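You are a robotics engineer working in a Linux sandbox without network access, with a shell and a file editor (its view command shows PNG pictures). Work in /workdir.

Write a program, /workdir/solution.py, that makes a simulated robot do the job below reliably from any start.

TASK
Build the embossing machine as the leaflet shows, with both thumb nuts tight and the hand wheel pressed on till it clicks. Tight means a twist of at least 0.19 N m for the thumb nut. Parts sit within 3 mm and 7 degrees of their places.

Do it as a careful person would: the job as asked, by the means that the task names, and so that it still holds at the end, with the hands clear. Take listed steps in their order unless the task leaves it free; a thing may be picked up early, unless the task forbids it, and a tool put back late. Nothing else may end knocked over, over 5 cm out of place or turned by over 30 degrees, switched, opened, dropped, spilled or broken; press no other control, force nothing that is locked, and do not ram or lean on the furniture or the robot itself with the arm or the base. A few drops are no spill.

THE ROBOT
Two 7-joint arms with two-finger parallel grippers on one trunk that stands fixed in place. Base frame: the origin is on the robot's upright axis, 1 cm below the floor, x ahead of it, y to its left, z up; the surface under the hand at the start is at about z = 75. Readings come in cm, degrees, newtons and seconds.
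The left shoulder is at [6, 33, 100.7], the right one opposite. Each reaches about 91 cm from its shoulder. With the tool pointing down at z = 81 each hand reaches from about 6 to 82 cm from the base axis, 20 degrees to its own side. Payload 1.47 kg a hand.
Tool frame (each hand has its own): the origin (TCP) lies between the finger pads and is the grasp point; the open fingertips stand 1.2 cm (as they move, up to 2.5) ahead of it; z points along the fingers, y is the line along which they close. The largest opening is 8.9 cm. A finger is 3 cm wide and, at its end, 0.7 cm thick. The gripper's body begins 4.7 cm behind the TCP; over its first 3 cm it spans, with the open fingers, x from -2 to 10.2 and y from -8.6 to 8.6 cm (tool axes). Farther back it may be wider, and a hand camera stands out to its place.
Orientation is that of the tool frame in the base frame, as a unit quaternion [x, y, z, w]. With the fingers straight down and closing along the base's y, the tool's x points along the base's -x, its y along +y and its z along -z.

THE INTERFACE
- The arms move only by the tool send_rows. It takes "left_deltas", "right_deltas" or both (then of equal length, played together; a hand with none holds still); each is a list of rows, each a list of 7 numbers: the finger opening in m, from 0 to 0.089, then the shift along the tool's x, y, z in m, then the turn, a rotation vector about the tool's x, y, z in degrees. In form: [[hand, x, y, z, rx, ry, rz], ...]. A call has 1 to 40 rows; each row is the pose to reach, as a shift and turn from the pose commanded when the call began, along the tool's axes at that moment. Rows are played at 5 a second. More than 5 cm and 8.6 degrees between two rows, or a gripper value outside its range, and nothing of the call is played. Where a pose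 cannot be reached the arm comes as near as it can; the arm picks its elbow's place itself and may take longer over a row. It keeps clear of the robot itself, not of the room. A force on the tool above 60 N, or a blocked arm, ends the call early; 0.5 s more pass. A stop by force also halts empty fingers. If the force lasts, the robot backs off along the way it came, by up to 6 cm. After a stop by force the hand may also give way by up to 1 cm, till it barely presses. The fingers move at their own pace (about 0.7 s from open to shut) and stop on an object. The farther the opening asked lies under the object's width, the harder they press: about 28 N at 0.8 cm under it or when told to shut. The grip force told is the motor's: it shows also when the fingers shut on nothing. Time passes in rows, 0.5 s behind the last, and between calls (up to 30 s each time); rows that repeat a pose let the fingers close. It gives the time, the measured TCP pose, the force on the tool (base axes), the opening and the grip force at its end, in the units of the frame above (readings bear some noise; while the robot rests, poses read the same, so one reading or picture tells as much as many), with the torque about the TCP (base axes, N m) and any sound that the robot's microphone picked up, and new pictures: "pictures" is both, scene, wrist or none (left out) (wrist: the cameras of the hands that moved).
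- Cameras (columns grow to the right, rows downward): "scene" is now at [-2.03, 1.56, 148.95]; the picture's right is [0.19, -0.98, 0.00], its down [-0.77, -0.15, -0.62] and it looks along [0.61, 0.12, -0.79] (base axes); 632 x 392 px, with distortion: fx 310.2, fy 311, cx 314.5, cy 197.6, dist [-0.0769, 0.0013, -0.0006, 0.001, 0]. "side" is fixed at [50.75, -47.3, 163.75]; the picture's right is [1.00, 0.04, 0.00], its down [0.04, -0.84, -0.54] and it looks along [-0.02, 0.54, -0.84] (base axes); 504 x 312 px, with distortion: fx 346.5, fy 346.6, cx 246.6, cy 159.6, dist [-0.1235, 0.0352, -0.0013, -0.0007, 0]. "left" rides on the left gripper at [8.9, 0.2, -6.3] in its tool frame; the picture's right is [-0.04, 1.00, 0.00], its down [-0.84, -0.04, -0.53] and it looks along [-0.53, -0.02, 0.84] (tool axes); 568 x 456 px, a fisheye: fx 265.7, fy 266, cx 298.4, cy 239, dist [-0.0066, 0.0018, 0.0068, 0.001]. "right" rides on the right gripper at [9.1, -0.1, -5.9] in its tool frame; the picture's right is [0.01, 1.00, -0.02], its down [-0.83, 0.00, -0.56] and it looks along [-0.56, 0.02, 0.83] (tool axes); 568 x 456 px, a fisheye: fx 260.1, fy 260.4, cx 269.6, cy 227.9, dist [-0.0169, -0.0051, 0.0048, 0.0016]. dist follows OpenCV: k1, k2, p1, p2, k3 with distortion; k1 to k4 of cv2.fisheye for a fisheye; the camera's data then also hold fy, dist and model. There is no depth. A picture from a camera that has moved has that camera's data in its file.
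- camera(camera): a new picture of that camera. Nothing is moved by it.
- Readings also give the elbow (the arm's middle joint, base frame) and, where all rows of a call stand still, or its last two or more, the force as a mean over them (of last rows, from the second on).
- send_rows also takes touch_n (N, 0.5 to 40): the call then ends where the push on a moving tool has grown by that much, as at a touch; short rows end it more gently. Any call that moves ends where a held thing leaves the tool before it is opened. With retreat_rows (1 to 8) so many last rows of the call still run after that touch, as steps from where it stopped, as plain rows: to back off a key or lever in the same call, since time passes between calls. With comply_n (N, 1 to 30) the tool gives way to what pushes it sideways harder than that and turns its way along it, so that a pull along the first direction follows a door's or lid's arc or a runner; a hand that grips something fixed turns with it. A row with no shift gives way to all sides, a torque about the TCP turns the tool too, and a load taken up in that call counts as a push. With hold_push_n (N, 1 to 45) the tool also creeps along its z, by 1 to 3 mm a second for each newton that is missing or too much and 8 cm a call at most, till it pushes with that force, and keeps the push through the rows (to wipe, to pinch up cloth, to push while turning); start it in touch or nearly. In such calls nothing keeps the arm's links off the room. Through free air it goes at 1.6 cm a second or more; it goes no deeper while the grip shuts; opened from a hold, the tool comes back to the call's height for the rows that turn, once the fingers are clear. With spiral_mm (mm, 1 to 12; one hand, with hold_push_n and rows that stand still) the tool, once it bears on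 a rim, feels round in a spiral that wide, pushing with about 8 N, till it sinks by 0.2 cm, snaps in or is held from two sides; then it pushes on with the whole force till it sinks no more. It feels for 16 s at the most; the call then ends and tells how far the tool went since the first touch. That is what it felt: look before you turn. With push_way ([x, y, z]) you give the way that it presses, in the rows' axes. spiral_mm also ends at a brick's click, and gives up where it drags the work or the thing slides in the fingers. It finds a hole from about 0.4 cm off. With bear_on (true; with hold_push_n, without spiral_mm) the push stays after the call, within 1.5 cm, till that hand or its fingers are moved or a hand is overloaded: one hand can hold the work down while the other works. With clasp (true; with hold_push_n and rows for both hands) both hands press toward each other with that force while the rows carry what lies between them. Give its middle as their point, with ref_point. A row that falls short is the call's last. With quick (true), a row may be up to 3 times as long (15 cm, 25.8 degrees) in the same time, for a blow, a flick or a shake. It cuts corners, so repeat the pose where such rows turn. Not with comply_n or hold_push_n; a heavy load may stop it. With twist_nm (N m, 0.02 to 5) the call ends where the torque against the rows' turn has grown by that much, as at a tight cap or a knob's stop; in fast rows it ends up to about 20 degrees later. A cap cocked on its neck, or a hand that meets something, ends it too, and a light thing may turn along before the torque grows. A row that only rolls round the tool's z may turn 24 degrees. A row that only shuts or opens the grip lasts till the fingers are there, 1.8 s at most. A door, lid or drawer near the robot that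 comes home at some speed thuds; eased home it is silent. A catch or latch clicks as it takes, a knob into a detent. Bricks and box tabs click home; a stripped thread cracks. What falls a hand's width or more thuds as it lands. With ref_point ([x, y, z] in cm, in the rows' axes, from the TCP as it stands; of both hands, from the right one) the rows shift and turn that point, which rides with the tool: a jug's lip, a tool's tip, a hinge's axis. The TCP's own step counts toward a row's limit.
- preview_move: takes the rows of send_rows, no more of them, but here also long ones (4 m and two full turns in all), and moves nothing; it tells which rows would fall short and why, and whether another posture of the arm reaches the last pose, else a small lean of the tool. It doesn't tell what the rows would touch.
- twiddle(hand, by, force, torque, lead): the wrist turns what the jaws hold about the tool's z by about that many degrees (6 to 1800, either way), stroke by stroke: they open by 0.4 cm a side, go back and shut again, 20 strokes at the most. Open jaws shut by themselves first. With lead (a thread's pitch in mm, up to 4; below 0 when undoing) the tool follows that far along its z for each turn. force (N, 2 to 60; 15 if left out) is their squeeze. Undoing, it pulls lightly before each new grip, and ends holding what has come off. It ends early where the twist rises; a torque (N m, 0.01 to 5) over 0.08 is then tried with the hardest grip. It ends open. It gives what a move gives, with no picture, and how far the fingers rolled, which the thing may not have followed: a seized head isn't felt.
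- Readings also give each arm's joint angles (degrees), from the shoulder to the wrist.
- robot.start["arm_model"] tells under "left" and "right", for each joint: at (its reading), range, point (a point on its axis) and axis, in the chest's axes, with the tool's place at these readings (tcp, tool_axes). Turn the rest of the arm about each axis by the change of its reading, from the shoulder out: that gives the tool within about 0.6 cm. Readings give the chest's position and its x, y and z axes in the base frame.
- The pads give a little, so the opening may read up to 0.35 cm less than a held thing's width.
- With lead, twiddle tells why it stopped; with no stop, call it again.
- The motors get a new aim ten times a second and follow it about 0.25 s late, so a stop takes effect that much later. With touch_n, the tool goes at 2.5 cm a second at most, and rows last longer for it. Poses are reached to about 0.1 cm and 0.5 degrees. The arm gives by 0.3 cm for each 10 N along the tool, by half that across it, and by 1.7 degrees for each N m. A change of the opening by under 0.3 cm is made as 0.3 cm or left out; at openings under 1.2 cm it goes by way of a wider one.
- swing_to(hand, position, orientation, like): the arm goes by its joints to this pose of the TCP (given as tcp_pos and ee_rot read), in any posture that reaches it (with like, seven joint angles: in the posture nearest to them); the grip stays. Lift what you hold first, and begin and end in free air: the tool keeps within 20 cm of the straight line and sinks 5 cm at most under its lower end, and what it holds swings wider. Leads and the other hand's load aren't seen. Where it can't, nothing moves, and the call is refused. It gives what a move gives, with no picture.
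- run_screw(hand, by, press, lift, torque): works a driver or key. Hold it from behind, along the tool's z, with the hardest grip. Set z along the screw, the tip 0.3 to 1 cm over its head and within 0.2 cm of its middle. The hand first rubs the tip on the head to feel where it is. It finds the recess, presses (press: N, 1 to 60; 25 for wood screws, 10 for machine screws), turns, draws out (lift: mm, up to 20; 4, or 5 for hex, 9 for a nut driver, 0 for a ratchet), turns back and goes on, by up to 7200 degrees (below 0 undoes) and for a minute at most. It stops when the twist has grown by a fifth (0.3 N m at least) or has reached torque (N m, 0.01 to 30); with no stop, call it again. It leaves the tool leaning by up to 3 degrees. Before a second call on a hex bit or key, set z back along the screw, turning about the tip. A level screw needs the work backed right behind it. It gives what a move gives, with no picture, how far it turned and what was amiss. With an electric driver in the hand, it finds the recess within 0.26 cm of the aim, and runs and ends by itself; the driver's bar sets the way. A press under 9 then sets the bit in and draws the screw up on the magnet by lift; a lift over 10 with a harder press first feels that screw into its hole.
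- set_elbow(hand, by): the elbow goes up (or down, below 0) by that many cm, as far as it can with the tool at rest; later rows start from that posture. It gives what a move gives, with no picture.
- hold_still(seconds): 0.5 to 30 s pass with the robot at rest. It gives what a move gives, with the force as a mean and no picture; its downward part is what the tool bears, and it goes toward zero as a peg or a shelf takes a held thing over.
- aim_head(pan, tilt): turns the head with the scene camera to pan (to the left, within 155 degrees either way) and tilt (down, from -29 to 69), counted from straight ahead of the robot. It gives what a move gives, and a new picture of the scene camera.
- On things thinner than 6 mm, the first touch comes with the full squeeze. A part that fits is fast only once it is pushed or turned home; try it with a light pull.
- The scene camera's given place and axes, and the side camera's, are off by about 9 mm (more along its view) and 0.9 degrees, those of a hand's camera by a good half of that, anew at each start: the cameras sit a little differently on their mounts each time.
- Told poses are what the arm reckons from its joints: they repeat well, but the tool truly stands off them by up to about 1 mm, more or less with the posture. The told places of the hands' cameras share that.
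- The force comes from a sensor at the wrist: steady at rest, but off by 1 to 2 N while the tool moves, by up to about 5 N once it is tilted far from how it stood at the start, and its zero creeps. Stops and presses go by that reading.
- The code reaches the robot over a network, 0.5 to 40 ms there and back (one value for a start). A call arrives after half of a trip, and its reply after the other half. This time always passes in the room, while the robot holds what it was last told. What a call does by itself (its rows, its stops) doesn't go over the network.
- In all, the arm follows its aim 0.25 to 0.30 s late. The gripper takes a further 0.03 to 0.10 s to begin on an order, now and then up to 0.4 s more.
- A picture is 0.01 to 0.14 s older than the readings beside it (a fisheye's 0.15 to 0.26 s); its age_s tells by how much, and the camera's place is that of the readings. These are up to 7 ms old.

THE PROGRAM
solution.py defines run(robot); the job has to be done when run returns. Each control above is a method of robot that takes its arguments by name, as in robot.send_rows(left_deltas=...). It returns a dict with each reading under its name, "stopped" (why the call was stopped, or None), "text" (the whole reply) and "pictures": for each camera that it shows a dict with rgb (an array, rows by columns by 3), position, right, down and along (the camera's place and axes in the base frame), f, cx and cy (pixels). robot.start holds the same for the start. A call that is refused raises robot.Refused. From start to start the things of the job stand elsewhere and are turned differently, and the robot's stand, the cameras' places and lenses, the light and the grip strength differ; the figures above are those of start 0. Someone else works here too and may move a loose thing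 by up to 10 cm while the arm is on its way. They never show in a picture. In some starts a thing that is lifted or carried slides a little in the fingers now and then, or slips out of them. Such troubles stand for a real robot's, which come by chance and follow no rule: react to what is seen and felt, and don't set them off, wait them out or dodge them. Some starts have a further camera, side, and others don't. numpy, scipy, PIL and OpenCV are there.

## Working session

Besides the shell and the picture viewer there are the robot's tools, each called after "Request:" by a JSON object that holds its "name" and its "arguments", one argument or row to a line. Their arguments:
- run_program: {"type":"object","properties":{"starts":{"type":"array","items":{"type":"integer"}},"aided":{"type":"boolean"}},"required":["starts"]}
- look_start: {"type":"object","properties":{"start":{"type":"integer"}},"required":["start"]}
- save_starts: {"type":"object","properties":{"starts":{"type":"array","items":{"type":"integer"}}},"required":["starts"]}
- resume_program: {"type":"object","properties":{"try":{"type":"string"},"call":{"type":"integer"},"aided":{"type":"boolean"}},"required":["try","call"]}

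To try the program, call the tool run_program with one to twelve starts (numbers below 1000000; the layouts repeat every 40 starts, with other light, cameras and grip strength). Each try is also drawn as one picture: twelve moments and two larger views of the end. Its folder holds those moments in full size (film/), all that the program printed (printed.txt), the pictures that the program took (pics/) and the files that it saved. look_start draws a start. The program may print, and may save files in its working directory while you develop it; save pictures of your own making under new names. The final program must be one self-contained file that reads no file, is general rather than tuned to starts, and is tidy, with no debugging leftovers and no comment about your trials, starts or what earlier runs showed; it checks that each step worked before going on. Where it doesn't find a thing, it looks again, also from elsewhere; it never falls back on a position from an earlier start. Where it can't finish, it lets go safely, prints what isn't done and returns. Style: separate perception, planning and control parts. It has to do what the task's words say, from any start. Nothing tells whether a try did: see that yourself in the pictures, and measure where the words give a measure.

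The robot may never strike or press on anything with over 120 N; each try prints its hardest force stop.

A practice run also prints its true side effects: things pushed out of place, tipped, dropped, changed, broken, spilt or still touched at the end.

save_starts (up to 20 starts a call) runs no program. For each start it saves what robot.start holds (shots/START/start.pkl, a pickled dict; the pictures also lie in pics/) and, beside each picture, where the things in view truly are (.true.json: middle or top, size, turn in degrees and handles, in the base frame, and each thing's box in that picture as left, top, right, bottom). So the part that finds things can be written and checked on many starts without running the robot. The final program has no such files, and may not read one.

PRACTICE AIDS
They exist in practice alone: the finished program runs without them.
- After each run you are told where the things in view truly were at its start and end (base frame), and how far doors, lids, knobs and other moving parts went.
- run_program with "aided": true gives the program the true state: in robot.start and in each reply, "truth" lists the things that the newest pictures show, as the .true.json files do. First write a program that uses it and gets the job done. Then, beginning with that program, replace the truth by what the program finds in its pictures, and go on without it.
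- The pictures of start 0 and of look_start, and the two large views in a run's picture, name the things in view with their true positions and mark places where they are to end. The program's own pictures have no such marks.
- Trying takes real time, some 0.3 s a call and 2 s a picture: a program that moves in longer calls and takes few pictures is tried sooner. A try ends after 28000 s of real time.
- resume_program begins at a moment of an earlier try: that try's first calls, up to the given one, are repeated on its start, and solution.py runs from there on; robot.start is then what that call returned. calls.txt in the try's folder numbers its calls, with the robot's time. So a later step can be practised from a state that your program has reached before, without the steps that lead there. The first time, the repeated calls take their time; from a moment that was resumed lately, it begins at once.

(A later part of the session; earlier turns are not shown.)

```bash
cd /workdir && cat src/g_arm.py src/h_bench.py
```

```text
# =====================================================================================================
# Control: the arms
# =====================================================================================================

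class Trouble(Exception):
    """A step did not go as it should."""


class Link:
    """The robot's controls, keeping the latest readings."""

    def __init__(self, robot):
        self.robot, self.reply, self.clicked = robot, robot.start, False

    def call(self, control, **arguments):
        try:
            reply = getattr(self.robot, control)(**arguments)
        except self.robot.Refused as refusal:
            raise Trouble(f"{control} was refused: {refusal}") from refusal
        if "left_tcp_pos" in reply:
            self.reply = reply
        self.clicked |= any(sound in str(reply.get("heard")) for sound in ("snap", "click"))
        return reply

    def persist(self, title, step, attempts, seconds=900):
        """Tries a step until it goes without trouble, so often and so long at most. Returns whether it did."""
        deadline = self.reply["time"] + seconds
        for _ in range(attempts):
            try:
                step()
                return True
            except Trouble as trouble:
                note('TROUBLE', trouble)
                print(f"{title}: {trouble}")
            if self.reply["time"] > deadline:
                break
        return False


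class Arm:
    """One arm with its gripper and camera."""

    def __init__(self, link, side):
        self.link, self.side = link, side
        chest = shift(*link.reply["chest position"])
        chest[:3, :3] = np.array(link.reply["chest axes"]).T
        self.reach = Reach(link.robot.start["arm_model"][side], chest)
        self.grip = min(self.opening, WIDE_OPEN)
        self.mount_error = np.eye(4)
        self.load, self.load_width = None, 0.0

    def reading(self, name):
        return np.array(self.link.reply[f"{self.side}_{name}"], float)

    @property
    def pose(self):
        pose = shift(*self.reading("tcp_pos"))
        pose[:3, :3] = Rotation.from_quat(self.reading("ee_rot")).as_matrix()
        return pose

    @property
    def joints(self):
        return self.reading("joint angles")

    @property
    def opening(self):
        return float(self.reading("grip_width"))

    @property
    def force(self):
        return self.reading("mean force" if f"{self.side}_mean force" in self.link.reply else "contact_force")

    @property
    def twist(self):
        """The torque against a forward roll of the tool."""
        return -self.reading("ft_torque") @ self.pose[:3, 2]

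    @property
    def held(self):
        """The load, which is kept in the tool's axes, at its place in the room."""
        return self.load.at(self.pose @ self.load.pose)

    def rows(self, poses):
        steps = [to_step(inv(self.pose) @ pose) for pose in poses]
        return [[min(self.grip / 100, 0.089), *(step[:3] / 100).tolist(), *step[3:].tolist()] for step in steps]

    def send(self, poses, **options):
        return self.link.call("send_rows", **{f"{self.side}_deltas": self.rows(poses)}, **options)

    def follow(self, way, pace=3.0, spin=8.0, rest=0, **options):
        """Moves through the poses, at most so many cm and degrees a row, and rests for some rows."""
        poses = [self.pose]
        for goal in way:
            start, (distance, angle) = poses[-1], gap(poses[-1], goal)
            count = int(max(distance / pace, angle / spin)) + 1
            poses += [between(start, goal, (k + 1) / count) for k in range(count)]
        poses = poses[1:] + poses[-1:] * rest
        for first in range(0, len(poses), 40):
            distance, angle = gap(self.pose, poses[first])
            if distance > 4.9 or angle > max(spin, 8.0) + 0.5:
                break
            if self.send(poses[first:first + 40], **options)["stopped"]:
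                break
        return self.link.reply

    def move(self, pose, **options):
        return self.follow([pose], **options)

    def roll(self, angle, spin, wait=0, **options):
        """Rolls about the tool's z by at most so many degrees a row, after waiting for some rows."""
        angles = np.r_[np.zeros(wait), np.linspace(0, angle, int(np.ceil(abs(angle) / spin)) + 1)[1:], angle]
        return self.send([self.pose @ turn("z", angle) for angle in angles], **options)

        self.grip = float(np.clip(opening, 0.0, WIDE_OPEN))
        return self.send([self.pose] * 2)

    def shut_on(self, width):
        """Grips a thing of that width with the full force. Returns whether it is between the fingers."""
        self.set_grip(width - 1.4)
        return -0.5 < self.opening - width < 0.33

    def swing(self, pose, posture):
        return self.link.call("swing_to", hand=self.side, position=pose[:3, 3].tolist(), like=posture.tolist(),
                              orientation=Rotation.from_matrix(pose[:3, :3]).as_quat().tolist())

    def travel(self, pose, posture, room, lowest):
        """Goes through free air to the pose, and arrives in about that posture."""
        way = plan_way(self.reach, self.pose, self.joints, pose, posture, room, lowest)
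        if way is None:
            raise Trouble(f"the {self.side} arm finds no free way")
        reply = self.follow(way, rest=2)
        distance, angle = gap(self.pose, pose)
        if not reply["stopped"] and (distance > 0.5 or angle > 2 or abs(self.joints - posture)[[2, 6]].max() > 15):
            reply = self.swing(pose, posture)
        distance, angle = gap(self.pose, pose)
        if reply["stopped"] or distance > 1 or angle > 4:
            raise Trouble(f"the {self.side} arm did not arrive: {reply['stopped'] or 'it fell short'}")

    def look(self):
        """A picture of the hand's camera. It is older than its readings, so the arm comes to rest first."""
        self.link.call("hold_still", seconds=0.5)
        picture = self.link.call("camera", camera=self.side)["pictures"][self.side]
        view = View(picture, self.pose, self.opening, self.mount_error)
        view.riders += [self.held] if self.load else []
        return view


# =====================================================================================================
# Control: moving about the table and looking at it
# =====================================================================================================

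TOLD_TABLE = 74.5
KIT = {"bridge": 1, "short roller": 2, "platform": 2, "wheel": 1, "block": 4, "nut": 2}


class Bench:
    """Both arms at the table, with what is known of it. One arm works while the other waits aside."""

    def __init__(self, robot):
        self.link = Link(robot)
        self.arms = {side: Arm(self.link, side) for side in ("left", "right")}
        self.world, self.parked = None, set()
        self.trails, self.astray = {}, []

    def other(self, arm):
        return self.arms["left" if arm.side == "right" else "right"]

    def nearest_arm(self, point):
        return min(self.arms.values(), key=lambda arm: norm(point - arm.reach.shoulder))

    def room(self, arm, headroom=0.0):
        """The clearance of the hand and its load, as a function of its pose."""
        other, opening = self.other(arm), max(arm.grip, arm.opening)
        things = [hand_at(other.pose, other.opening)] + (self.world.things() if self.world else [])
        floor = headroom + (self.world.table if self.world else TOLD_TABLE)
        loads = [arm.load] if arm.load else []
        return lambda pose: clearance([hand_at(pose, opening)] + [load.at(pose @ load.pose) for load in loads], things, floor)

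    def travel(self, arm, poses, headroom=0.0):
        """Goes to the first of the poses, in a posture from which the others can be reached."""
        posture, strain = arm.reach.posture(poses)
        if not np.isfinite(strain):
            posture, strain = arm.reach.posture(poses[:1])
        if not np.isfinite(strain):
            raise Trouble(f"the {arm.side} arm does not reach")
        arm.travel(poses[0], posture, self.room(arm, headroom), (self.world.table if self.world else TOLD_TABLE) + 10)

    def park(self, arm):
        if arm not in self.parked:
            place = np.array([32, 42 * np.sign(arm.reach.shoulder[1]), 112])
            yaw = arm.reach.bearing(place) + 180 - arm.reach.roll_sense * np.clip(arm.joints[6], -120, 120)
            self.travel(arm, [shift(*place) @ turn("z", yaw) @ TOOL_DOWN], 0 if self.world else 13)
            self.parked.add(arm)

    def go(self, arm, poses, headroom=0.0):
        self.park(self.other(arm))
        self.parked.discard(arm)
        self.travel(arm, poses, headroom)

    def views_by(self, arm, target, distances, slant, headroom=4.0, earlier=(), screens=()):
        """Pictures of the target from different sides, one for each distance from which the hand can look."""
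        views = []
        for distance in distances:
            plan = plan_view(arm.reach, arm.joints, target, self.room(arm, headroom), distance, slant,
                             [view.eye for view in list(earlier) + views], screens)
            if plan:
                self.go(arm, plan[:1], headroom)
                views.append(arm.look())
        return views

    def views_of(self, arm, *request, screens=()):
        """Such pictures by this hand, wide open, or else by the other."""
        for hand in (arm, self.other(arm)):
            if not hand.load:
                hand.grip = WIDE_OPEN
            if views := self.views_by(hand, *request, screens=screens):
                return views
        raise Trouble("the hands find no place to look from")

    def scene_view(self, pan):
        for arm in self.arms.values():
            self.park(arm)
        return View(self.link.call("aim_head", pan=float(pan), tilt=47.0)["pictures"]["scene"])

    def survey(self):
        """Finds the frame, the leaflet, the boards and the parts."""
        for pan in (0, 25, -25):
            scene = self.scene_view(pan)
            frame, merit = find_frame_roughly(scene, TOLD_TABLE)
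            if merit > FRAME_SEEN:
                break
        else:
            raise Trouble("the frame is not to be seen")
        # Until the leaflet is found, the hands keep off the room behind the frame.
        world = self.world = World(frame, Body("leaflet", shift(23) @ shift(*frame.pose[:3, 3]) @ turn("z", -90)))
        frame_views = self.calibrate_hands()
        for pan in np.degrees(np.arctan2(*world.frame.pose[1::-1, 3])) + np.array([0, 12, -12]):
            scene = self.scene_view(pan)
            align_scene(scene, world.frame)
            world.leaflet = find_leaflet([scene] + frame_views, world.frame)[0]
            boards, merit = find_boards(scene, world.frame)
            note('boards', round(merit, 2))
            if merit > BOARD_SEEN:
                world.boards, world.loose, world.edge = boards, [], find_table_edge(scene, boards + [world.frame])
                if self.survey_board(1) and self.survey_board(0):
                    return
        raise Trouble("the boards with the parts are not to be seen")

    def survey_board(self, n):
        """Looks at a board from close by and finds the parts round it. Returns whether the board is there."""
        world, board = self.world, self.world.boards[n]
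        views = self.views_of(self.nearest_arm(board.middle), board.pose[:3, 3], (24, 24, 24), 18, 6.0)
        world.boards[n], merit = refit_board(board, views, [world.frame])
        note('board', round(merit, 2))
        if merit <= BOARD_SEEN:
            return False
        kinds = [kind for kind in KIT if (kind in ROLLER_BOARD_KINDS) == (board.kind == "roller board")]
        for kind in kinds:
            self.register(kind, views, board.pose[:3, 3], 9 if kind == "short roller" else 20)
        for kind in filter(self.missing, kinds):
            self.look_round(kind, board.middle)
        return True

    def calibrate_hands(self):
        """Looks at the frame with both hands, which tells its place, the kit's scale and the cameras' mounts."""
        world, views_by_hand = self.world, []
        for arm in self.arms.values():
            views = []
            for distance, arm.grip in ((26, WIDE_OPEN), (18, 4.0), (22, WIDE_OPEN)):
                placed = bool(views or views_by_hand)
                views += self.views_by(arm, world.frame.pose[:3, 3] + (0, 0, 4), [distance], 30, 6 if placed else 12, views)
                if not views:
                    raise Trouble(f"the {arm.side} hand finds no place to look from")
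                if not placed:
                    world.frame = self.frame_in(views)
            mount_error = mount_from_pads(views)
            for view in views:
                view.correct(mount_error)
            views_by_hand.append(views)
        frame, support = calibrate(self.frame_in(views_by_hand[0]), views_by_hand)
        if support < FRAME_CLEAR:
            raise Trouble("the frame could not be measured")
        world.frame, world.table = frame, frame.pose[2, 3]
        for arm, views in zip(self.arms.values(), views_by_hand):
            arm.mount_error = views[0].mount_error
        return sum(views_by_hand, [])

    def frame_in(self, views):
        guesses = spun("frame", self.world.frame.pose[:3, 3], 1.0, range(-180, 0, 5))
        return best_few(sweep(guesses, views, grid(12, 0.5, (-1.5, -0.5, 0.5)), 0.7))[0]

    def missing(self, kind):
        kind = search_kind(kind)
        return KIT[kind] - sum(search_kind(part.kind) == kind for part in self.world.loose + self.world.fitted)

    def register(self, kind, views, centre, extent):
        """Takes note of the missing parts of a kind that the views show round the centre."""
        world, count = self.world, self.missing(kind)
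        fits = find_parts(search_kind(kind), RESTS[kind][:1], count, views, centre, extent, world)
        if len(RESTS[kind]) > 1 and sum(merit > PART_SEEN * (1.4 if part.radius < 3 else 1) for part, merit in fits) < count:
            fits = find_parts(kind, RESTS[kind], count, views, centre, extent, world)
        note('found', kind, [(round(float(m), 2), round(tilt(b.pose)), b.middle.round(1).tolist()) for b, m in fits])
        found = [body for body, merit in fits if merit > PART_SEEN]
        if kind.endswith("roller") and found and not any(part.kind == "long roller" for part in world.things()):
            longest, merit = ranked((roller, shaft_end_merit(roller, views, world.things())) for roller in found)[0]
            if merit > 0.2 or len(found) == count:
                found[found.index(longest)] = Body("long roller", longest.pose, longest.scale)
        world.loose += found

    def lose(self, kind, *places):
        """Takes note that a part has gone astray near these places."""
        self.trails[kind] = list(places) + self.trails.get(kind, [])[:4]
        self.astray += [(kind, place) for place in places]

    def look_round(self, kind, place):
        place = np.r_[place[:2], self.world.table]
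        try:
            self.register(kind, self.views_of(self.nearest_arm(place), place, (22, 22, 22), 25, 6.0), place, 15)
        except Trouble as trouble:
            print(f"looking for the {kind}: {trouble}")

    def search(self, kind):
        """Looks for the parts that went astray; then, until one of this kind is known, all over the table."""
        world = self.world
        while self.astray:
            lost, place = self.astray.pop(0)
            if self.missing(lost):
                self.look_round(lost, place)
        places = self.trails.get(kind, []) + [world.boards[kind not in ROLLER_BOARD_KINDS].middle, world.frame.middle]
        further = [place for place in places[0] + grid(90, 18) + (9, 9, 0)
                   if world.inside_edge(place) > -4 and norm((place - self.nearest_arm(place).reach.shoulder)[:2]) < 80]
        for place in places + sorted(further, key=lambda place: norm(place - places[0]))[:10]:
            if not any(part.kind == kind for part in world.loose):
                self.look_round(kind, place)
        if not any(part.kind == kind for part in world.loose):
            raise Trouble(f"no {kind} is to be seen")
```

```bash
cd /workdir && cat src/e_reach.py
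```

```text
# =====================================================================================================
# Planning: what the arms can reach, and by which way
# =====================================================================================================

TOOL_DOWN = turn("y", 180)
SHUT, WIDE_OPEN = 0.6, 8.9
CAMERA = np.array([9.0, 0.0, -6.1])


class Reach:
    """The kinematics of one arm. The third joint, which swivels the elbow, is chosen; the others follow."""

    SWIVELS = (0, 20, -20, 40, -40, 60, -60)
    SOLVED = [0, 1, 3, 4, 5, 6]

    def __init__(self, model, chest):
        self.home = np.array(model["at"])
        self.limits = np.array(model["range"])
        self.points = carry(chest, model["point"])
        self.axes = unit(np.array(model["axis"]) @ chest[:3, :3].T)
        tool = shift(*model["tcp"])
        tool[:3, :3] = Rotation.from_matrix(np.array(model["tool_axes"]).T).as_matrix()
        self.tool = chest @ tool
        self.shoulder, elbow, wrist = self.points[[0, 3, 5]]
        self.length = norm(elbow - self.shoulder) + norm(wrist - elbow)
        wrist = carry(inv(self.tool), wrist)
        self.wrist_aside, self.wrist_behind = np.hypot(*wrist[:2]), -wrist[2]
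        self.roll_sense = np.sign(self.axes[6] @ self.tool[:3, 2])

    def slack(self, pose):
        """How much shorter than the stretched arm the way from shoulder to wrist is."""
        shoulder = (self.shoulder - pose[..., :3, 3])[..., None, :] @ pose[..., :3, :3]
        x, y, z = np.moveaxis(shoulder[..., 0, :], -1, 0)
        return self.length - np.hypot(np.hypot(x, y) - self.wrist_aside, z + self.wrist_behind)

    def bearing(self, point):
        return np.degrees(np.arctan2(point[1] - self.shoulder[1], point[0] - self.shoulder[0]))

    def _chain(self, joints):
        """Tool poses and Jacobians for rows of joint angles."""
        count = len(joints)
        total, origins, axes = np.tile(np.eye(4), (count, 1, 1)), [], []
        for point, axis, angle in zip(self.points, self.axes, np.radians(joints - self.home).T):
            origins.append(total[:, :3, :3] @ point + total[:, :3, 3])
            axes.append(total[:, :3, :3] @ axis)
            link = np.tile(np.eye(4), (count, 1, 1))
            link[:, :3, :3] = Rotation.from_rotvec(angle[:, None] * axis).as_matrix()
            link[:, :3, 3] = point - link[:, :3, :3] @ point
            total = total @ link
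        total, origins, axes = total @ self.tool, np.stack(origins, 1), np.stack(axes, 1)
        return total, np.concatenate([np.cross(axes, total[:, None, :3, 3] - origins), 20 * axes], 2).swapaxes(1, 2)

    def poses(self, joints):
        return self._chain(np.atleast_2d(joints))[0]

    def solve(self, targets, seeds):
        """Joint angles near the seeds for the target poses, and whether each was reached."""
        joints = np.array(seeds, float)
        for _ in range(25):
            poses, jacobians = self._chain(joints)
            off = Rotation.from_matrix(targets[..., :3, :3] @ poses[:, :3, :3].swapaxes(1, 2)).as_rotvec()
            miss = np.hstack([targets[..., :3, 3] - poses[:, :3, 3], 20 * off])
            reached = norm(miss, axis=1) < 0.05
            if reached.all():
                break
            slope = jacobians[:, :, self.SOLVED]
            step = np.linalg.solve(slope.swapaxes(1, 2) @ slope + 0.3 * np.eye(6), slope.swapaxes(1, 2) @ miss[..., None])
            step = np.degrees(step[..., 0])
            joints[:, self.SOLVED] += step / np.maximum(1, abs(step).max(1, keepdims=True) / 25)
        return joints, reached

    def strain(self, joints):
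        """How awkward postures are; infinite near a joint's limit."""
        room = np.minimum(joints - self.limits[:, 0], self.limits[:, 1] - joints).min(1)
        cost = (abs(joints[:, 2]) / 40 + (np.maximum(0, 30 - room) / 14) ** 2
                + (np.maximum(0, 25 - joints[:, 5]) / 12) ** 2 + (np.maximum(0, 55 - joints[:, 3]) / 15) ** 2)
        return np.where((room > 9) & (joints[:, 3] > 33) & (joints[:, 5] > 5), cost, np.inf)

    def posture(self, poses):
        """The least awkward joint angles at the first pose from which the arm can go on through the others."""
        bearing = self.bearing(carry(poses[0], (0, 0, -self.wrist_behind)))
        seeds = np.array([(bearing * self.axes[0, 2] - 0.7 * s, 40, s, 85, 0, 70, 0) for s in self.SWIVELS])
        seeds[:, 6] = [heading(inv(pose) @ poses[0]) * self.roll_sense for pose in self.poses(seeds)]
        first, reached = self.solve(poses[0], seeds)
        joints = first = wrap(first)
        cost = np.where(reached, self.strain(first), np.inf)
        for pose in poses[1:]:
            if np.isfinite(cost).any():
                joints, reached = self.solve(pose, joints)
                cost = np.maximum(cost, np.where(reached, self.strain(joints), np.inf))
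        return first[cost.argmin()], cost.min()

    def drawn_in(self, pose):
        """The pose drawn toward the shoulder as far as reaching it needs."""
        inward = unit(np.r_[(self.shoulder - pose[:3, 3])[:2], 0])
        for _ in range(60):
            if self.slack(pose) < 1.5:
                pose = shift(*0.5 * inward) @ pose
        return pose


def hand_at(pose, opening):
    return Body("hand", pose, shape=hand_shape(round(opening, 1)))


def clearance(movers, obstacles, floor=-np.inf, enough=3.0):
    """The least distance of the movers from the obstacles and the floor, up to what is enough."""
    least = enough
    for mover in movers:
        probes = mover.probes
        least = min(least, probes[:, 2].min() - floor)
        for obstacle in obstacles:
            if norm(mover.middle - obstacle.middle) > mover.radius + obstacle.radius + enough:
                continue
            close = probes[norm(probes - obstacle.middle, axis=1) < obstacle.radius + max(least, 0) + 3]
            distances = obstacle.distance(close) if len(close) else np.array([np.inf])
            if distances.min() < max(least, 0) + 3:
                least = min(least, distances.min(), mover.distance(obstacle.probes).min())
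    return least


def spare_room(way, ends, room):
    """By how much a way keeps more clearance than it should; near its ends, given with their own, less will do."""
    return min(room(pose) - min(2.9, *(min(own, 0.7 * own) + 0.15 * gap(pose, end)[0] - 0.05 for end, own in ends)) for pose in way)


def plan_rise(reach, pose, joints, level, room):
    """A pose at the level, with its posture, to which the tool can rise: straight up, or else aslant and leaning."""
    options, own = [], room(pose)
    strays = np.random.default_rng(0).normal(size=(40, 6)) * (2.5, 2.5, 0, 10, 10, 0)
    for stray in [np.zeros(6), *strays]:
        above = reach.drawn_in(shift(*stray[:2], level - pose[2, 3]) @ pose @ from_step(stray * (0, 0, 0, 1, 1, 1)))
        postures, reached = reach.solve(above, [joints])
        count = int(gap(pose, above)[0] / 1.5) + 2
        least = min(room(between(pose, above, (k + 1) / count)) for k in range(count))
        options.append(((above, postures[0]), least - 5 * (not reached[0])))
        if options[-1][1] > min(0.7 * own, own, 0.8):
            break
    return best_few(options)[0]


def plan_way(reach, start, start_joints, goal, goal_joints, room, lowest):
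    """Tool poses from the start to the goal, as near the lowest level as room(pose), the clearance at a pose, allows.

    Returns None where every way would run into something.
    """
    ways, ends = [], [(start, room(start)), (goal, room(goal))]
    lowest = max(lowest, min(start[2, 3], goal[2, 3]))
    for level in lowest + np.array([0, 4, 8, 12, 16, 20, 25]):
        stops = [(start, start_joints), (goal, goal_joints)]
        stops[1:1] = [plan_rise(reach, pose, joints, level, room) for pose, joints in stops if level > pose[2, 3] + 1]
        way = []
        for (a, a_joints), (b, b_joints) in zip(stops, stops[1:]):
            shares = np.linspace(0, 1, int(max(abs(b_joints - a_joints).max() / 6, gap(a, b)[0] / 2)) + 2)
            poses = reach.poses(a_joints + shares[:, None] * (b_joints - a_joints))
            way += [pose @ between(inv(poses[0]) @ a, inv(poses[-1]) @ b, share)
                    for pose, share in zip(poses[1:], shares[1:])]
        spare = spare_room(way, ends, room)
        if spare >= 0:
            return way
        ways.append((way, min(min(map(room, way)), 0.8) + 0.2 * spare))
    way = best_few(ways)[0]
    note('tight way', round(min(map(room, way)), 2), round(ends[0][1], 2), round(ends[1][1], 2))
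    return way if min(map(room, way)) > min(0.0, ends[0][1], ends[1][1]) - 0.15 else None


def hidden(target, eye, screens):
    """The share of a small patch round the target that the screens hide from the eye."""
    patch = target + grid(0.8, 0.8)
    return np.mean(np.any([screen.blocks(patch, eye) for screen in screens if norm(screen.middle - target) < screen.radius + 6], axis=0))


def plan_view(reach, joints, target, room, distance, slant, earlier, screens):
    """A tool pose, with its posture, from which the hand's camera sees the target.

    The line of sight is to be about so long and so slanted, unlike those from the earlier eyes, and clear of the screens.
    """
    bearing, options = reach.bearing(target), []
    for spin, lean, aside, farther in itertools.product(range(30, 331, 30), (-15, 0, 15, 30, 45), (5, 18, 32), (0, 3, 7)):
        axes = turn("z", bearing) @ turn("y", -lean) @ turn("z", spin) @ TOOL_DOWN
        sight = (axes @ turn("y", -aside))[:3, 2]
        pose = shift(*(target - (distance + farther) * sight)) @ axes @ shift(*-CAMERA)
        alike = max([sight @ unit(target - eye) for eye in earlier], default=0.0)
        cost = (abs(np.degrees(np.arccos(-sight[2])) - slant) / 10 + abs(lean) / 15 + farther / 3 + abs(aside - 22) / 25
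                + abs(spin - 180 + reach.roll_sense * joints[6]) / 150 + max(0.0, 40 - np.degrees(np.arccos(min(alike, 1.0)))) / 8)
        if reach.slack(pose) > 1.0:
            options.append((cost + 8 * hidden(target, carry(pose, CAMERA), screens), pose))
    for _, pose in sorted(options, key=lambda option: option[0]):
        if room(pose) > 2.0:
            posture, strain = reach.posture([pose])
            if strain < 3:
                return pose, posture
    return None
```

```bash
cd /workdir && cat src/f_plans.py
```

```text
# A seat lists the poses, in the frame's axes, in which a part sits right, and the offsets along its way in.
Seat = namedtuple("Seat", "name kind poses way")
# A grasp gives the tool's pose in the part's axes as the part is taken, and as it is carried. These differ where
# a plate is pinched askew: it swings into line with the fingers as it is lifted.
Grasp = namedtuple("Grasp", "hold carried width cost")
Transfer = namedtuple("Transfer", "side grasp opening goal cost")

LOWER_AXIS, WHEEL_SEAT = 4.6, 8.65
SPAN_PER_DEGREE = 0.02


def leaflet_seats(scale):
    """The seats of all parts, in the order of the leaflet."""
    def seat(name, kind, place, turns, *way):
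        return Seat(name, kind, [shift(*scale * np.array(place)) @ spin for spin in turns], scale * np.array(way))

    def spins(axis, angles):
        return [turn(axis, angle) for angle in angles]

    # A roller's gear and a block's flange go down beside the upright, and only then up against it.
    seats, ends = [], (("gear", -1), ("wheel", 1))
    for kind, level, axis in (("long roller", "lower", LOWER_AXIS), ("short roller", "upper", LOWER_AXIS + JOURNAL + BLOCK_HEIGHT)):
        top = UPRIGHT_TOP - axis
        seats.append(seat(kind, kind, (0, 0, axis), spins("x", range(-60, 61, 15)),
                          (-0.35, 0, top + 2.2), (-0.35, 0, top + 0.85), (-0.08, 0, top + 0.8)))
        seats += [seat(f"{level} bearing block at the {end} end", "block", (a * BLOCK_SEAT, 0, axis + JOURNAL / 2), spins("z", [90 - 90 * a]),
                       (-a * 0.2, 0, top + 0.3), (-a * 0.2, 0, top - 1.25), (a * 0.08, 0, top - 1.3)) for end, a in ends]
    seats.append(seat("top bridge", "bridge", (0, 0, UPRIGHT_TOP), spins("z", (0, 180)), (0, 0, 2.6)))
    seats += [seat(f"thumb nut at the {end} end", "nut", (*a * STUD, UPRIGHT_TOP + BRIDGE_PLATE),
                   spins("z", range(0, 360, NUT_FLAT)), (0, 0, 2.0)) for end, a in ends]
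    seats += [seat(f"{which} feed platform", "platform", (0, a * (POCKET_Y + 0.07), DECK), spins("z", (0, 180)),
                   (0, a * 1.2, 1.8), (0, 0, 1.2)) for which, a in (("rear", 1), ("front", -1))]
    return seats + [seat("hand wheel", "wheel", (WHEEL_SEAT, 0, LOWER_AXIS), [np.eye(4)], (2.6, 0, 0))]


def pinches(point, width, depths, leans, turns=(np.eye(4),), cost=0.0, asides=(0.0,)):
    """Grasps that close on a point along y, from above or leaning about y, with the camera on either side.

    The fingertips pass the point by one of the depths, and the pads' middle lies one of the ways aside;
    the first of each is preferred.
    """
    return [Grasp(hold, hold, width, cost + 2 * abs(depth - depths[0]) + 0.5 * abs(aside - asides[0]))
            for spin, lean, flip, depth, aside in itertools.product(turns, leans, (0, 180), depths, asides)
            for hold in [shift(*point) @ spin @ turn("y", lean) @ shift(aside, 0, finger_tip(width) - depth) @ turn("z", flip) @ TOOL_DOWN]]


@lru_cache(None)
def seating_grasps(kind, scale):
    """The grasps in which a part can go into its seat."""
    leans, across = range(-40, 41, 10), [turn("z", 90)]
    if kind.endswith("roller"):
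        rolls = [turn("x", roll) for roll in range(-30, 31, 15)]
        return pinches((0, 0, 0), 2.6 * scale, (1.0, 0.6), range(-30, 31, 10), rolls, asides=(0.0, -1.0, 1.0))
    if kind == "block":
        return [grasp for lean in (3, 8, 13) for grasp in pinches(
            (FLANGE_FACE * scale - 0.1, 0, 0.65 + 3 * np.sin(np.radians(lean))), 1.8 * scale, (0,), [-lean], asides=(-1.5,))]
    if kind == "bridge":
        return (pinches((0, 0, 1.9 * scale), 1.25 * scale, (0.9, 0.6, 0.3), leans)
                + pinches((0, 0, 1.9 * scale), 5.5 * scale, (0.9, 0.6, 0.3), leans, across, 1.0))
    if kind == "nut":
        return pinches((0, 0, 0.9 * scale), NUT_WIDTH * scale, (0.5,), [0], [turn("z", yaw) for yaw in range(0, 180, NUT_FLAT)])
    if kind == "platform":
        return pinches((0, 0, 3.3 * scale), 8.0 * scale, (0.9,), leans, across)
    return pinches((0.1 * scale, 0, 0), 5.2 * scale, (1.0,), range(10, 41, 10))


@lru_cache(None)
def moving_grasps(kind, scale):
    """The grasps in which a part can be put down elsewhere."""
    all_round, grasps, asides = range(-180, 180, 15), list(seating_grasps(kind, scale)), (0.0, -1.1, 1.1)
    if kind == "block":
        for (x, width, yaw), z in itertools.product(((-0.4, 1.8, 0), (0.3, 0.96, 0), (0, 1.35, 90)), (0, -0.5, 0.5)):
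            grasps += pinches(scale * np.array([x, 0, BLOCK_HEIGHT / 2 + z]), width * scale, (0.45, 0.15), all_round,
                              [turn("z", yaw)], 2 * abs(z), asides)
        grasps += pinches((0, 0, BLOCK_HEIGHT / 2 * scale), 1.9 * scale, (0.45, 0.15, -0.15), all_round, [turn("x", 90)], 0, asides)
    if kind == "nut":
        grasps += pinches((0, 0, 0.8 * scale), NUT_WIDTH * scale, (0.4, 0.15), all_round,
                          [turn("z", yaw) for yaw in range(0, 180, NUT_FLAT)], asides=asides)
    if kind == "bridge":
        for a, askew in itertools.product((-1, 1), (0, 20, 35)):
            point, span = scale * np.array([0, a * 1.9, BRIDGE_PLATE / 2]), BRIDGE_PLATE * scale + SPAN_PER_DEGREE * askew
            taken, in_line = (pinches(point, span, (0.4,), [0], [turn("x", -a * (90 + over))], 1 + askew / 15) for over in (askew, 0))
            grasps += [grasp._replace(carried=other.hold) for grasp, other in zip(taken, in_line)]
    if kind == "platform":
        grasps += pinches((0, 0, 3.8 * scale), 5.0 * scale, (1.2,), all_round, cost=0.5)
        grasps += pinches((0, 0, 2.3 * scale), 8.0 * scale, (0.6, 0.0), all_round, [turn("z", 90)], 0.5)
        for a in (-1, 1):
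            grasps += pinches((a * 3.3 * scale, 0, 3.3 * scale), 5.0 * scale, (1.0,), all_round, cost=1.0)
    if kind == "wheel":
        grasps += pinches((0.1 * scale, 0, 0), 5.2 * scale, (1.0, 0.5), all_round,
                          [turn("x", roll) for roll in range(0, 180, 30)], asides=(0.0, -0.8, 0.8))
    return grasps


def way_out(part):
    """The poses through which a part leaves its place: up, and a wheel first off its peg."""
    if part.kind == "wheel" and abs(part.pose[2, 0]) < 0.3:
        return [shift(z=0.05) @ part.pose @ shift(3.3 * part.scale), shift(z=2) @ part.pose @ shift(3.3 * part.scale)]
    return [shift(z=2.5) @ part.pose]


def backed_off(tool, part):
    """The tool drawn back until its fingers are clear of the part."""
    return tool @ shift(z=-(5.0 if part.kind == "wheel" else 3.5))


def bracing(scale, distance):
    """The tool's pose, in the frame's axes, in which its shut fingertips stand so far from the lower gear's face."""
    return (shift(-GEAR_FACE * scale - distance, 0, (LOWER_AXIS - 0.1) * scale) @ turn("y", -22) @ shift(-1.62)
            @ TOOL_DOWN @ shift(z=0.15 - finger_tip(SHUT)))


def resting_poses(part, spot, slant=0, tipped=0):
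    """Poses in which the part can be let go at the spot, on its foot or tipped; from a slant it falls into place."""
    rests = RESTS[part.kind][part.kind == "wheel":][tipped:tipped + 1]
    slants = [turn(axis, sense * slant) for axis in "xy" for sense in (-1, 1)] if slant else [np.eye(4)]
    return [set_on(part, spot, turn("z", yaw) @ over @ rest) for yaw, over, rest in
            itertools.product(range(0, 360 if tipped else SEARCHES[search_kind(part.kind)][4], 30), slants, rests)]


class Planner:
    """Chooses arms, grasps and places."""

    def __init__(self, world, reaches):
        self.world, self.reaches = world, reaches

    def room(self, tool, opening, obstacles):
        return clearance([hand_at(tool, opening)], obstacles, self.world.table, 1.0)

    def picking(self, side, part, grasp):
        """What it costs to take the part in this grasp, and how wide the fingers open for it."""
        tool, obstacles = part.pose @ grasp.hold, self.world.things(but=part)
        way = [backed_off(tool, part), between(backed_off(tool, part), tool, 0.5), tool]
        best, nearly_shut = (np.inf, None), min(grasp.width + 0.3, WIDE_OPEN)
        for play, cost in ((1.4, 0.0), (0.7, 1.0)):
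            opening = min(grasp.width + play, WIDE_OPEN)
            room = self.room(tool, opening, obstacles)
            if room > 0.1 and cost < best[0] and all(self.room(tool, width, [part]) > 0.03 for width in (opening, nearly_shut)):
                room = min(room, self.room(tool, nearly_shut, obstacles), *(self.room(pose, opening, obstacles) for pose in way[:2]))
                if room > 0.1:
                    best = min(best, (cost + 10 * max(0.0, 0.3 - room), opening))
        if best[1] is None:
            return best
        mishaps = sum(np.less(gap(tool, failed), (1.5, 25)).all() for failed in self.world.failed_grips)
        strain = self.reaches[side].posture(way + [pose @ grasp.hold for pose in way_out(part)])[1]
        return best[0] + 3 * mishaps + 3 * hidden(part.middle, carry(way[0], CAMERA), obstacles) * (part.radius < 3) + strain, best[1]

    def placing(self, side, part, grasp, way):
        """What it costs to bring the part along the way and let go at its end."""
        tools, obstacles = [pose @ grasp.carried for pose in way], self.world.things(but=part)
        opening = min(grasp.width + 0.7, WIDE_OPEN)
        room = self.room(tools[-1], opening, obstacles)
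        if room < 0.05:
            return np.inf
        tools.append(backed_off(tools[-1], part))
        room = min(room, self.room(tools[0], opening, obstacles), self.room(tools[-1], opening, obstacles))
        unseen = any(obstacle.blocks(part.at(way[0]).middle[None], carry(tools[0], CAMERA))[0] for obstacle in obstacles)
        return 6 * max(0.0, 0.5 - room) + 4 * unseen + self.reaches[side].posture(tools)[1] if room > 0.05 else np.inf

    def transfer(self, part, grasps, goals, offsets, patience=40):
        """The best arm, grasp and goal for bringing the part to one of the goals, by way of the offsets."""
        holds, ups, options = np.array([grasp.hold for grasp in grasps]), np.array([part.pose] + goals)[:, 2, :3].T, []
        tips = np.array([carry(grasp.hold, [(x, 0, finger_tip(grasp.width)) for x in (-1.5, 1.5)]) for grasp in grasps])
        above_foot = ((tips @ ups).min(1) > part.scale * (part.shape.corners @ ups).min(0)).T
        for side, reach in self.reaches.items():
            picks, places = part.pose @ holds, np.array(goals)[:, None] @ [grasp.carried for grasp in grasps]
            slack = np.minimum(reach.slack(picks), np.minimum(reach.slack(places), reach.slack(shift(*offsets[0]) @ places)))
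            lean = np.degrees(np.arccos(np.clip(-picks[:, 2, 2], -1, 1))), np.degrees(np.arccos(np.clip(-places[..., 2, 2], -1, 1)))
            cost = (lean[0] / 20) ** 2 + (lean[1] / 15) ** 2 + [grasp.cost for grasp in grasps] + 1 / np.maximum(slack, 0.3)
            fit = (slack > 0.4) & (np.maximum(*lean) < 62) & above_foot[0] & above_foot[1:]
            options += [(cost[n, k], side, k, n) for n, k in zip(*np.nonzero(fit))]
        best, picking = None, {}
        for cost, side, k, n in sorted(options):
            if best and (cost > best.cost or patience <= 0):
                break
            if (side, k) not in picking:
                picking[side, k] = self.picking(side, part, grasps[k])
            effort, opening = picking[side, k]
            if np.isfinite(effort):
                patience -= 1
                effort += self.placing(side, part, grasps[k], [shift(*offset) @ goals[n] for offset in offsets] + [goals[n]])
                if np.isfinite(effort) and (best is None or cost + effort < best.cost):
                    best = Transfer(side, grasps[k], opening, n, cost + effort)
        return best

    def to_seat(self, part, seat, patience=40):
        """The best transfer into the seat. The wheel goes on from the right, while the left hand backs its shaft."""
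        frame, planner = self.world.frame.pose, Planner(self.world, {"right": self.reaches["right"]}) if part.kind == "wheel" else self
        return planner.transfer(part, seating_grasps(part.kind, part.scale), [frame @ pose for pose in seat.poses],
                                seat.way @ frame[:3, :3].T, patience)

    def next_part(self, seat):
        """The part to take for a seat, with its transfer if there is one. One that has fallen on the machine goes first."""
        def effort(part, plan):
            takeable = bool(plan) or self.can_take(part)
            fallen = self.world.ground(part.middle[None])[0] > self.world.table + 1.0
            return (plan.cost if plan else 100 + tilt(part.pose) - 50 * takeable) - 1000 * (fallen and takeable)

        plans = [(part, self.to_seat(part, seat, 5)) for part in self.world.loose if part.kind == seat.kind]
        return min(plans, key=lambda pair: effort(*pair))

    def without(self, *parts):
        """A planner for the table as it would be without these loose parts."""
        world = copy.copy(self.world)
        world.loose = [part for part in world.loose if part not in parts]
        return Planner(world, self.reaches)

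    def free_spots(self, part, shunned=None):
        """Level places with room for the part: far from a shunned point, or else where both arms reach."""
        world, girth = self.world, part.scale * norm(part.shape.corners[:, :2], axis=1).max()
        places = grid(45, 1.5) + (55, 0, 0)
        places = places[world.inside_edge(places) > girth + 2.0]
        places[:, 2] = world.ground(places)
        ring = lathe("z", ((0, girth + 0.7),), sides=8)
        level = np.all([world.ground(places + offset) == places[:, 2] for offset in ring], axis=0)
        crowd = np.vstack([thing.probes for thing in world.things(but=part)])
        room = np.full(len(places), np.inf)
        for height in np.unique(places[:, 2]):
            here = places[:, 2] == height
            room[here] = KDTree(crowd[crowd[:, 2] > height + 0.3, :2]).query(places[here, :2])[0] - girth
        tools = np.array([shift(*place) @ shift(z=4) @ TOOL_DOWN for place in places])
        slacks = np.array([reach.slack(tools) for reach in self.reaches.values()])
        merit = 2 * np.minimum(room, 3.0) + np.minimum(slacks.max(0), 3) - norm(places - part.middle, axis=1) / 15
        merit += np.minimum(world.inside_edge(places), 10) * (1.5 if part.kind == "wheel" else 0.2)
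        if shunned is None:
            merit += np.clip(slacks.min(0), -8, 3)
        else:
            merit += np.minimum(np.minimum(*(norm(places - point, axis=1) for point in (shunned, world.frame.middle))), 22)
        spots = []
        for k in np.argsort(-merit):
            if level[k] and room[k] > 0.8 and slacks[:, k].max() > -3 and all(norm(places[k] - spot) > 5 for spot in spots):
                spots.append(places[k])
        return spots[:8]

    def to_any(self, part, goals):
        """The best transfer after which the part looks as at one of the goals, with its goal."""
        goals = [goal @ same for goal in goals for same in symmetries(part.kind, part.scale)]
        plan = goals and self.transfer(part, moving_grasps(part.kind, part.scale), goals, [(0, 0, 2.0)])
        return (plan, goals[plan.goal]) if plan else None

    def to_better_place(self, part, seat):
        """A transfer to a free spot from which the part can be seated; failing that, to any spot."""
        spots, later = self.free_spots(part), self.without(part)
        for spot in spots:
            onward = ranked((goal, -plan.cost) for goal in resting_poses(part, spot) if (plan := later.to_seat(part.at(goal), seat, 0)))
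            if move := self.to_any(part, [goal for goal, merit in onward if merit > onward[0][1] - 1.5]):
                return move
        return self.to_spots(part, spots)

    def to_spots(self, part, spots):
        """A transfer to one of the spots. A part that has fallen over and can't be set upright is turned halfway."""
        slants = (0, 45, 30) if part.kind == "bridge" else (0, 15, 30)
        manners = [(slant, tipped) for tipped in range(1 if part.pose[2, 2] > 0.8 else 3) for slant in slants]
        for manner, spot in itertools.product(manners, spots):
            if move := self.to_any(part, resting_poses(part, spot, *manner)):
                return move
        return None

    def can_take(self, part):
        grasps = [grasp._replace(carried=grasp.hold) for grasp in moving_grasps(part.kind, part.scale)]
        return self.transfer(part, grasps, [part.pose], [(0, 0, 2.0)], 0) is not None

    def in_the_way(self, part):
        """A loose part that keeps the hands from this one and can be taken out of the way."""
        near = sorted((other for other in self.world.loose if other is not part), key=lambda other: other.distance(part.probes).min())[:4]
        for others in itertools.chain(itertools.combinations(near, 1), itertools.combinations(near, 2)):
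            if self.without(*others).can_take(part):
                for other in others:
                    if self.to_spots(other, self.free_spots(other, part.middle)):
                        return other
        return None

    def aside(self, side, part, hold, width):
        """A pose in which the arm can put down the part that it holds."""
        for tipped, spot in itertools.product(range(4), self.free_spots(part)):
            goals = [goal @ same for goal in resting_poses(part, spot, 0, tipped) for same in symmetries(part.kind, part.scale)]
            for goal in sorted(goals, key=lambda goal: (goal @ hold)[2, 2])[:24]:
                if np.isfinite(self.placing(side, part, Grasp(hold, hold, width, 0.0), [shift(z=2.0) @ goal, goal])):
                    return goal
        return None

    # ----- where the frame stands

    def station_cost(self, poses, seats):
        """How badly the arms reach the seats with the frame at each of the poses."""
        world, cost = self.world, np.zeros(len(poses))
        for seat in seats:
            place = seat.poses[0][:3, 3]
            hand = shift(*place) @ shift(z=max(seat.way[0, 2], 3.0) + 3.0)
            leans = {"platform": turn("x", -10 * np.sign(place[1])), "wheel": turn("y", 25)}
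            tools = poses @ hand @ leans.get(seat.kind, np.eye(4)) @ TOOL_DOWN
            short = {side: np.maximum(0, 2.0 - reach.slack(tools)) for side, reach in self.reaches.items()}
            owner = "left" if seat.kind in ROLLER_BOARD_KINDS else "right"
            cost += 3 * np.minimum(*short.values()) + 0.6 * np.minimum(short[owner], 10.0 if seat.kind == "platform" else 2.0)
            if seat.kind == "wheel":
                cost += 3 * short["right"] + 3 * np.maximum(0, 2.0 - self.reaches["left"].slack(poses @ shift(z=3) @ bracing(world.scale, 0)))
                crowd = np.vstack([thing.probes for thing in [world.leaflet] + world.boards])
                tall = KDTree(crowd[crowd[:, 2] > world.table + 1.7, :2])
                cost += 2 * np.maximum(0, 7.0 - tall.query((poses @ shift(*place + seat.way[0]))[:, :2, 3])[0])
        return cost

    def station(self, due, later):
        """A better pose to which the frame can slide, so that the arms reach the seats; None if it stands well."""
        world, frame = self.world, self.world.frame
        yaws = range(-130, 131, 10) if world.built else range(-60, 61, 5)
        moves = np.array([(0, 0, 0), *itertools.product(range(-20, 9), range(-16, 17), yaws)], float)
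        poses = np.array([shift(x, y) @ frame.pose @ turn("z", yaw) for x, y, yaw in moves])
        half, corners = frame.scale * frame.shape.high[:2], frame.scale * frame.shape.solids[0]
        margin = world.inside_edge(corners @ poses[:, :3, :3].swapaxes(1, 2) + poses[:, None, :3, 3]).min(1)
        cost = self.station_cost(poses, due) + 0.3 * self.station_cost(poses, later)
        cost += 0.8 * np.maximum(0, 1.0 - margin) if later else 3.0 * np.maximum(0, 1.5 - margin)
        for part in world.loose:
            cost += np.maximum(0, 3.5 + part.radius - (abs((inv(poses) @ np.r_[part.middle, 1])[:, :2]) - half).max(1))
        cost += norm(moves[:, :2], axis=1) / 20 + abs(moves[:, 2]) / 60
        crowd = np.vstack([thing.probes for thing in [world.leaflet] + world.boards + world.loose])
        crowd = crowd[(crowd[:, 2] < world.table + 6) & (norm(crowd - frame.middle, axis=1) < 40)]

        def room(pose):
            return min((abs(carry(inv(pose), crowd)[:, :2]) - half).max(1).min(), world.inside_edge(carry(pose, corners)).min() + 4)

        for k in np.argsort(cost):
            if cost[k] > cost[0] - 1.0:
                break
            if margin[k] > -1.5 and room(poses[k]) > 1.0 and all(
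                    room(between(frame.pose, poses[k], share)) > min(0.6, room(frame.pose) - 0.1) for share in np.linspace(0.1, 0.9, 9)):
                return poses[k]
        return None

    def frame_slide(self, goal):
        """The transfer that slides the frame to the goal: by the bridge's handle once that is fast, else by an upright."""
        world, scale, leans = self.world, self.world.scale, range(-40, 41, 10)
        kinds = [part.kind for part in world.built.values()]
        if "nut" in kinds:
            world = copy.copy(world)
            world.frame, world.built = world.machine, {}
            grasps = pinches((0, 0, (UPRIGHT_TOP + 1.9) * scale), 1.25 * scale, (0.9, 0.6, 0.3), leans)
        else:
            grasps = [grasp for a in (-1, 1) for grasp in
                      pinches(scale * np.array([a * STUD[0], -a * 0.9, 9.0]), 0.8 * scale, (0.9, 0.5), leans, [turn("z", 90)])
                      + pinches(scale * np.array([a * STUD[0], 0, 9.5]), 5.2 * scale, (1.5,), leans, cost=1.0)]
        return Planner(world, self.reaches).transfer(world.frame, grasps, [goal], [(0, 0, 0)])
```

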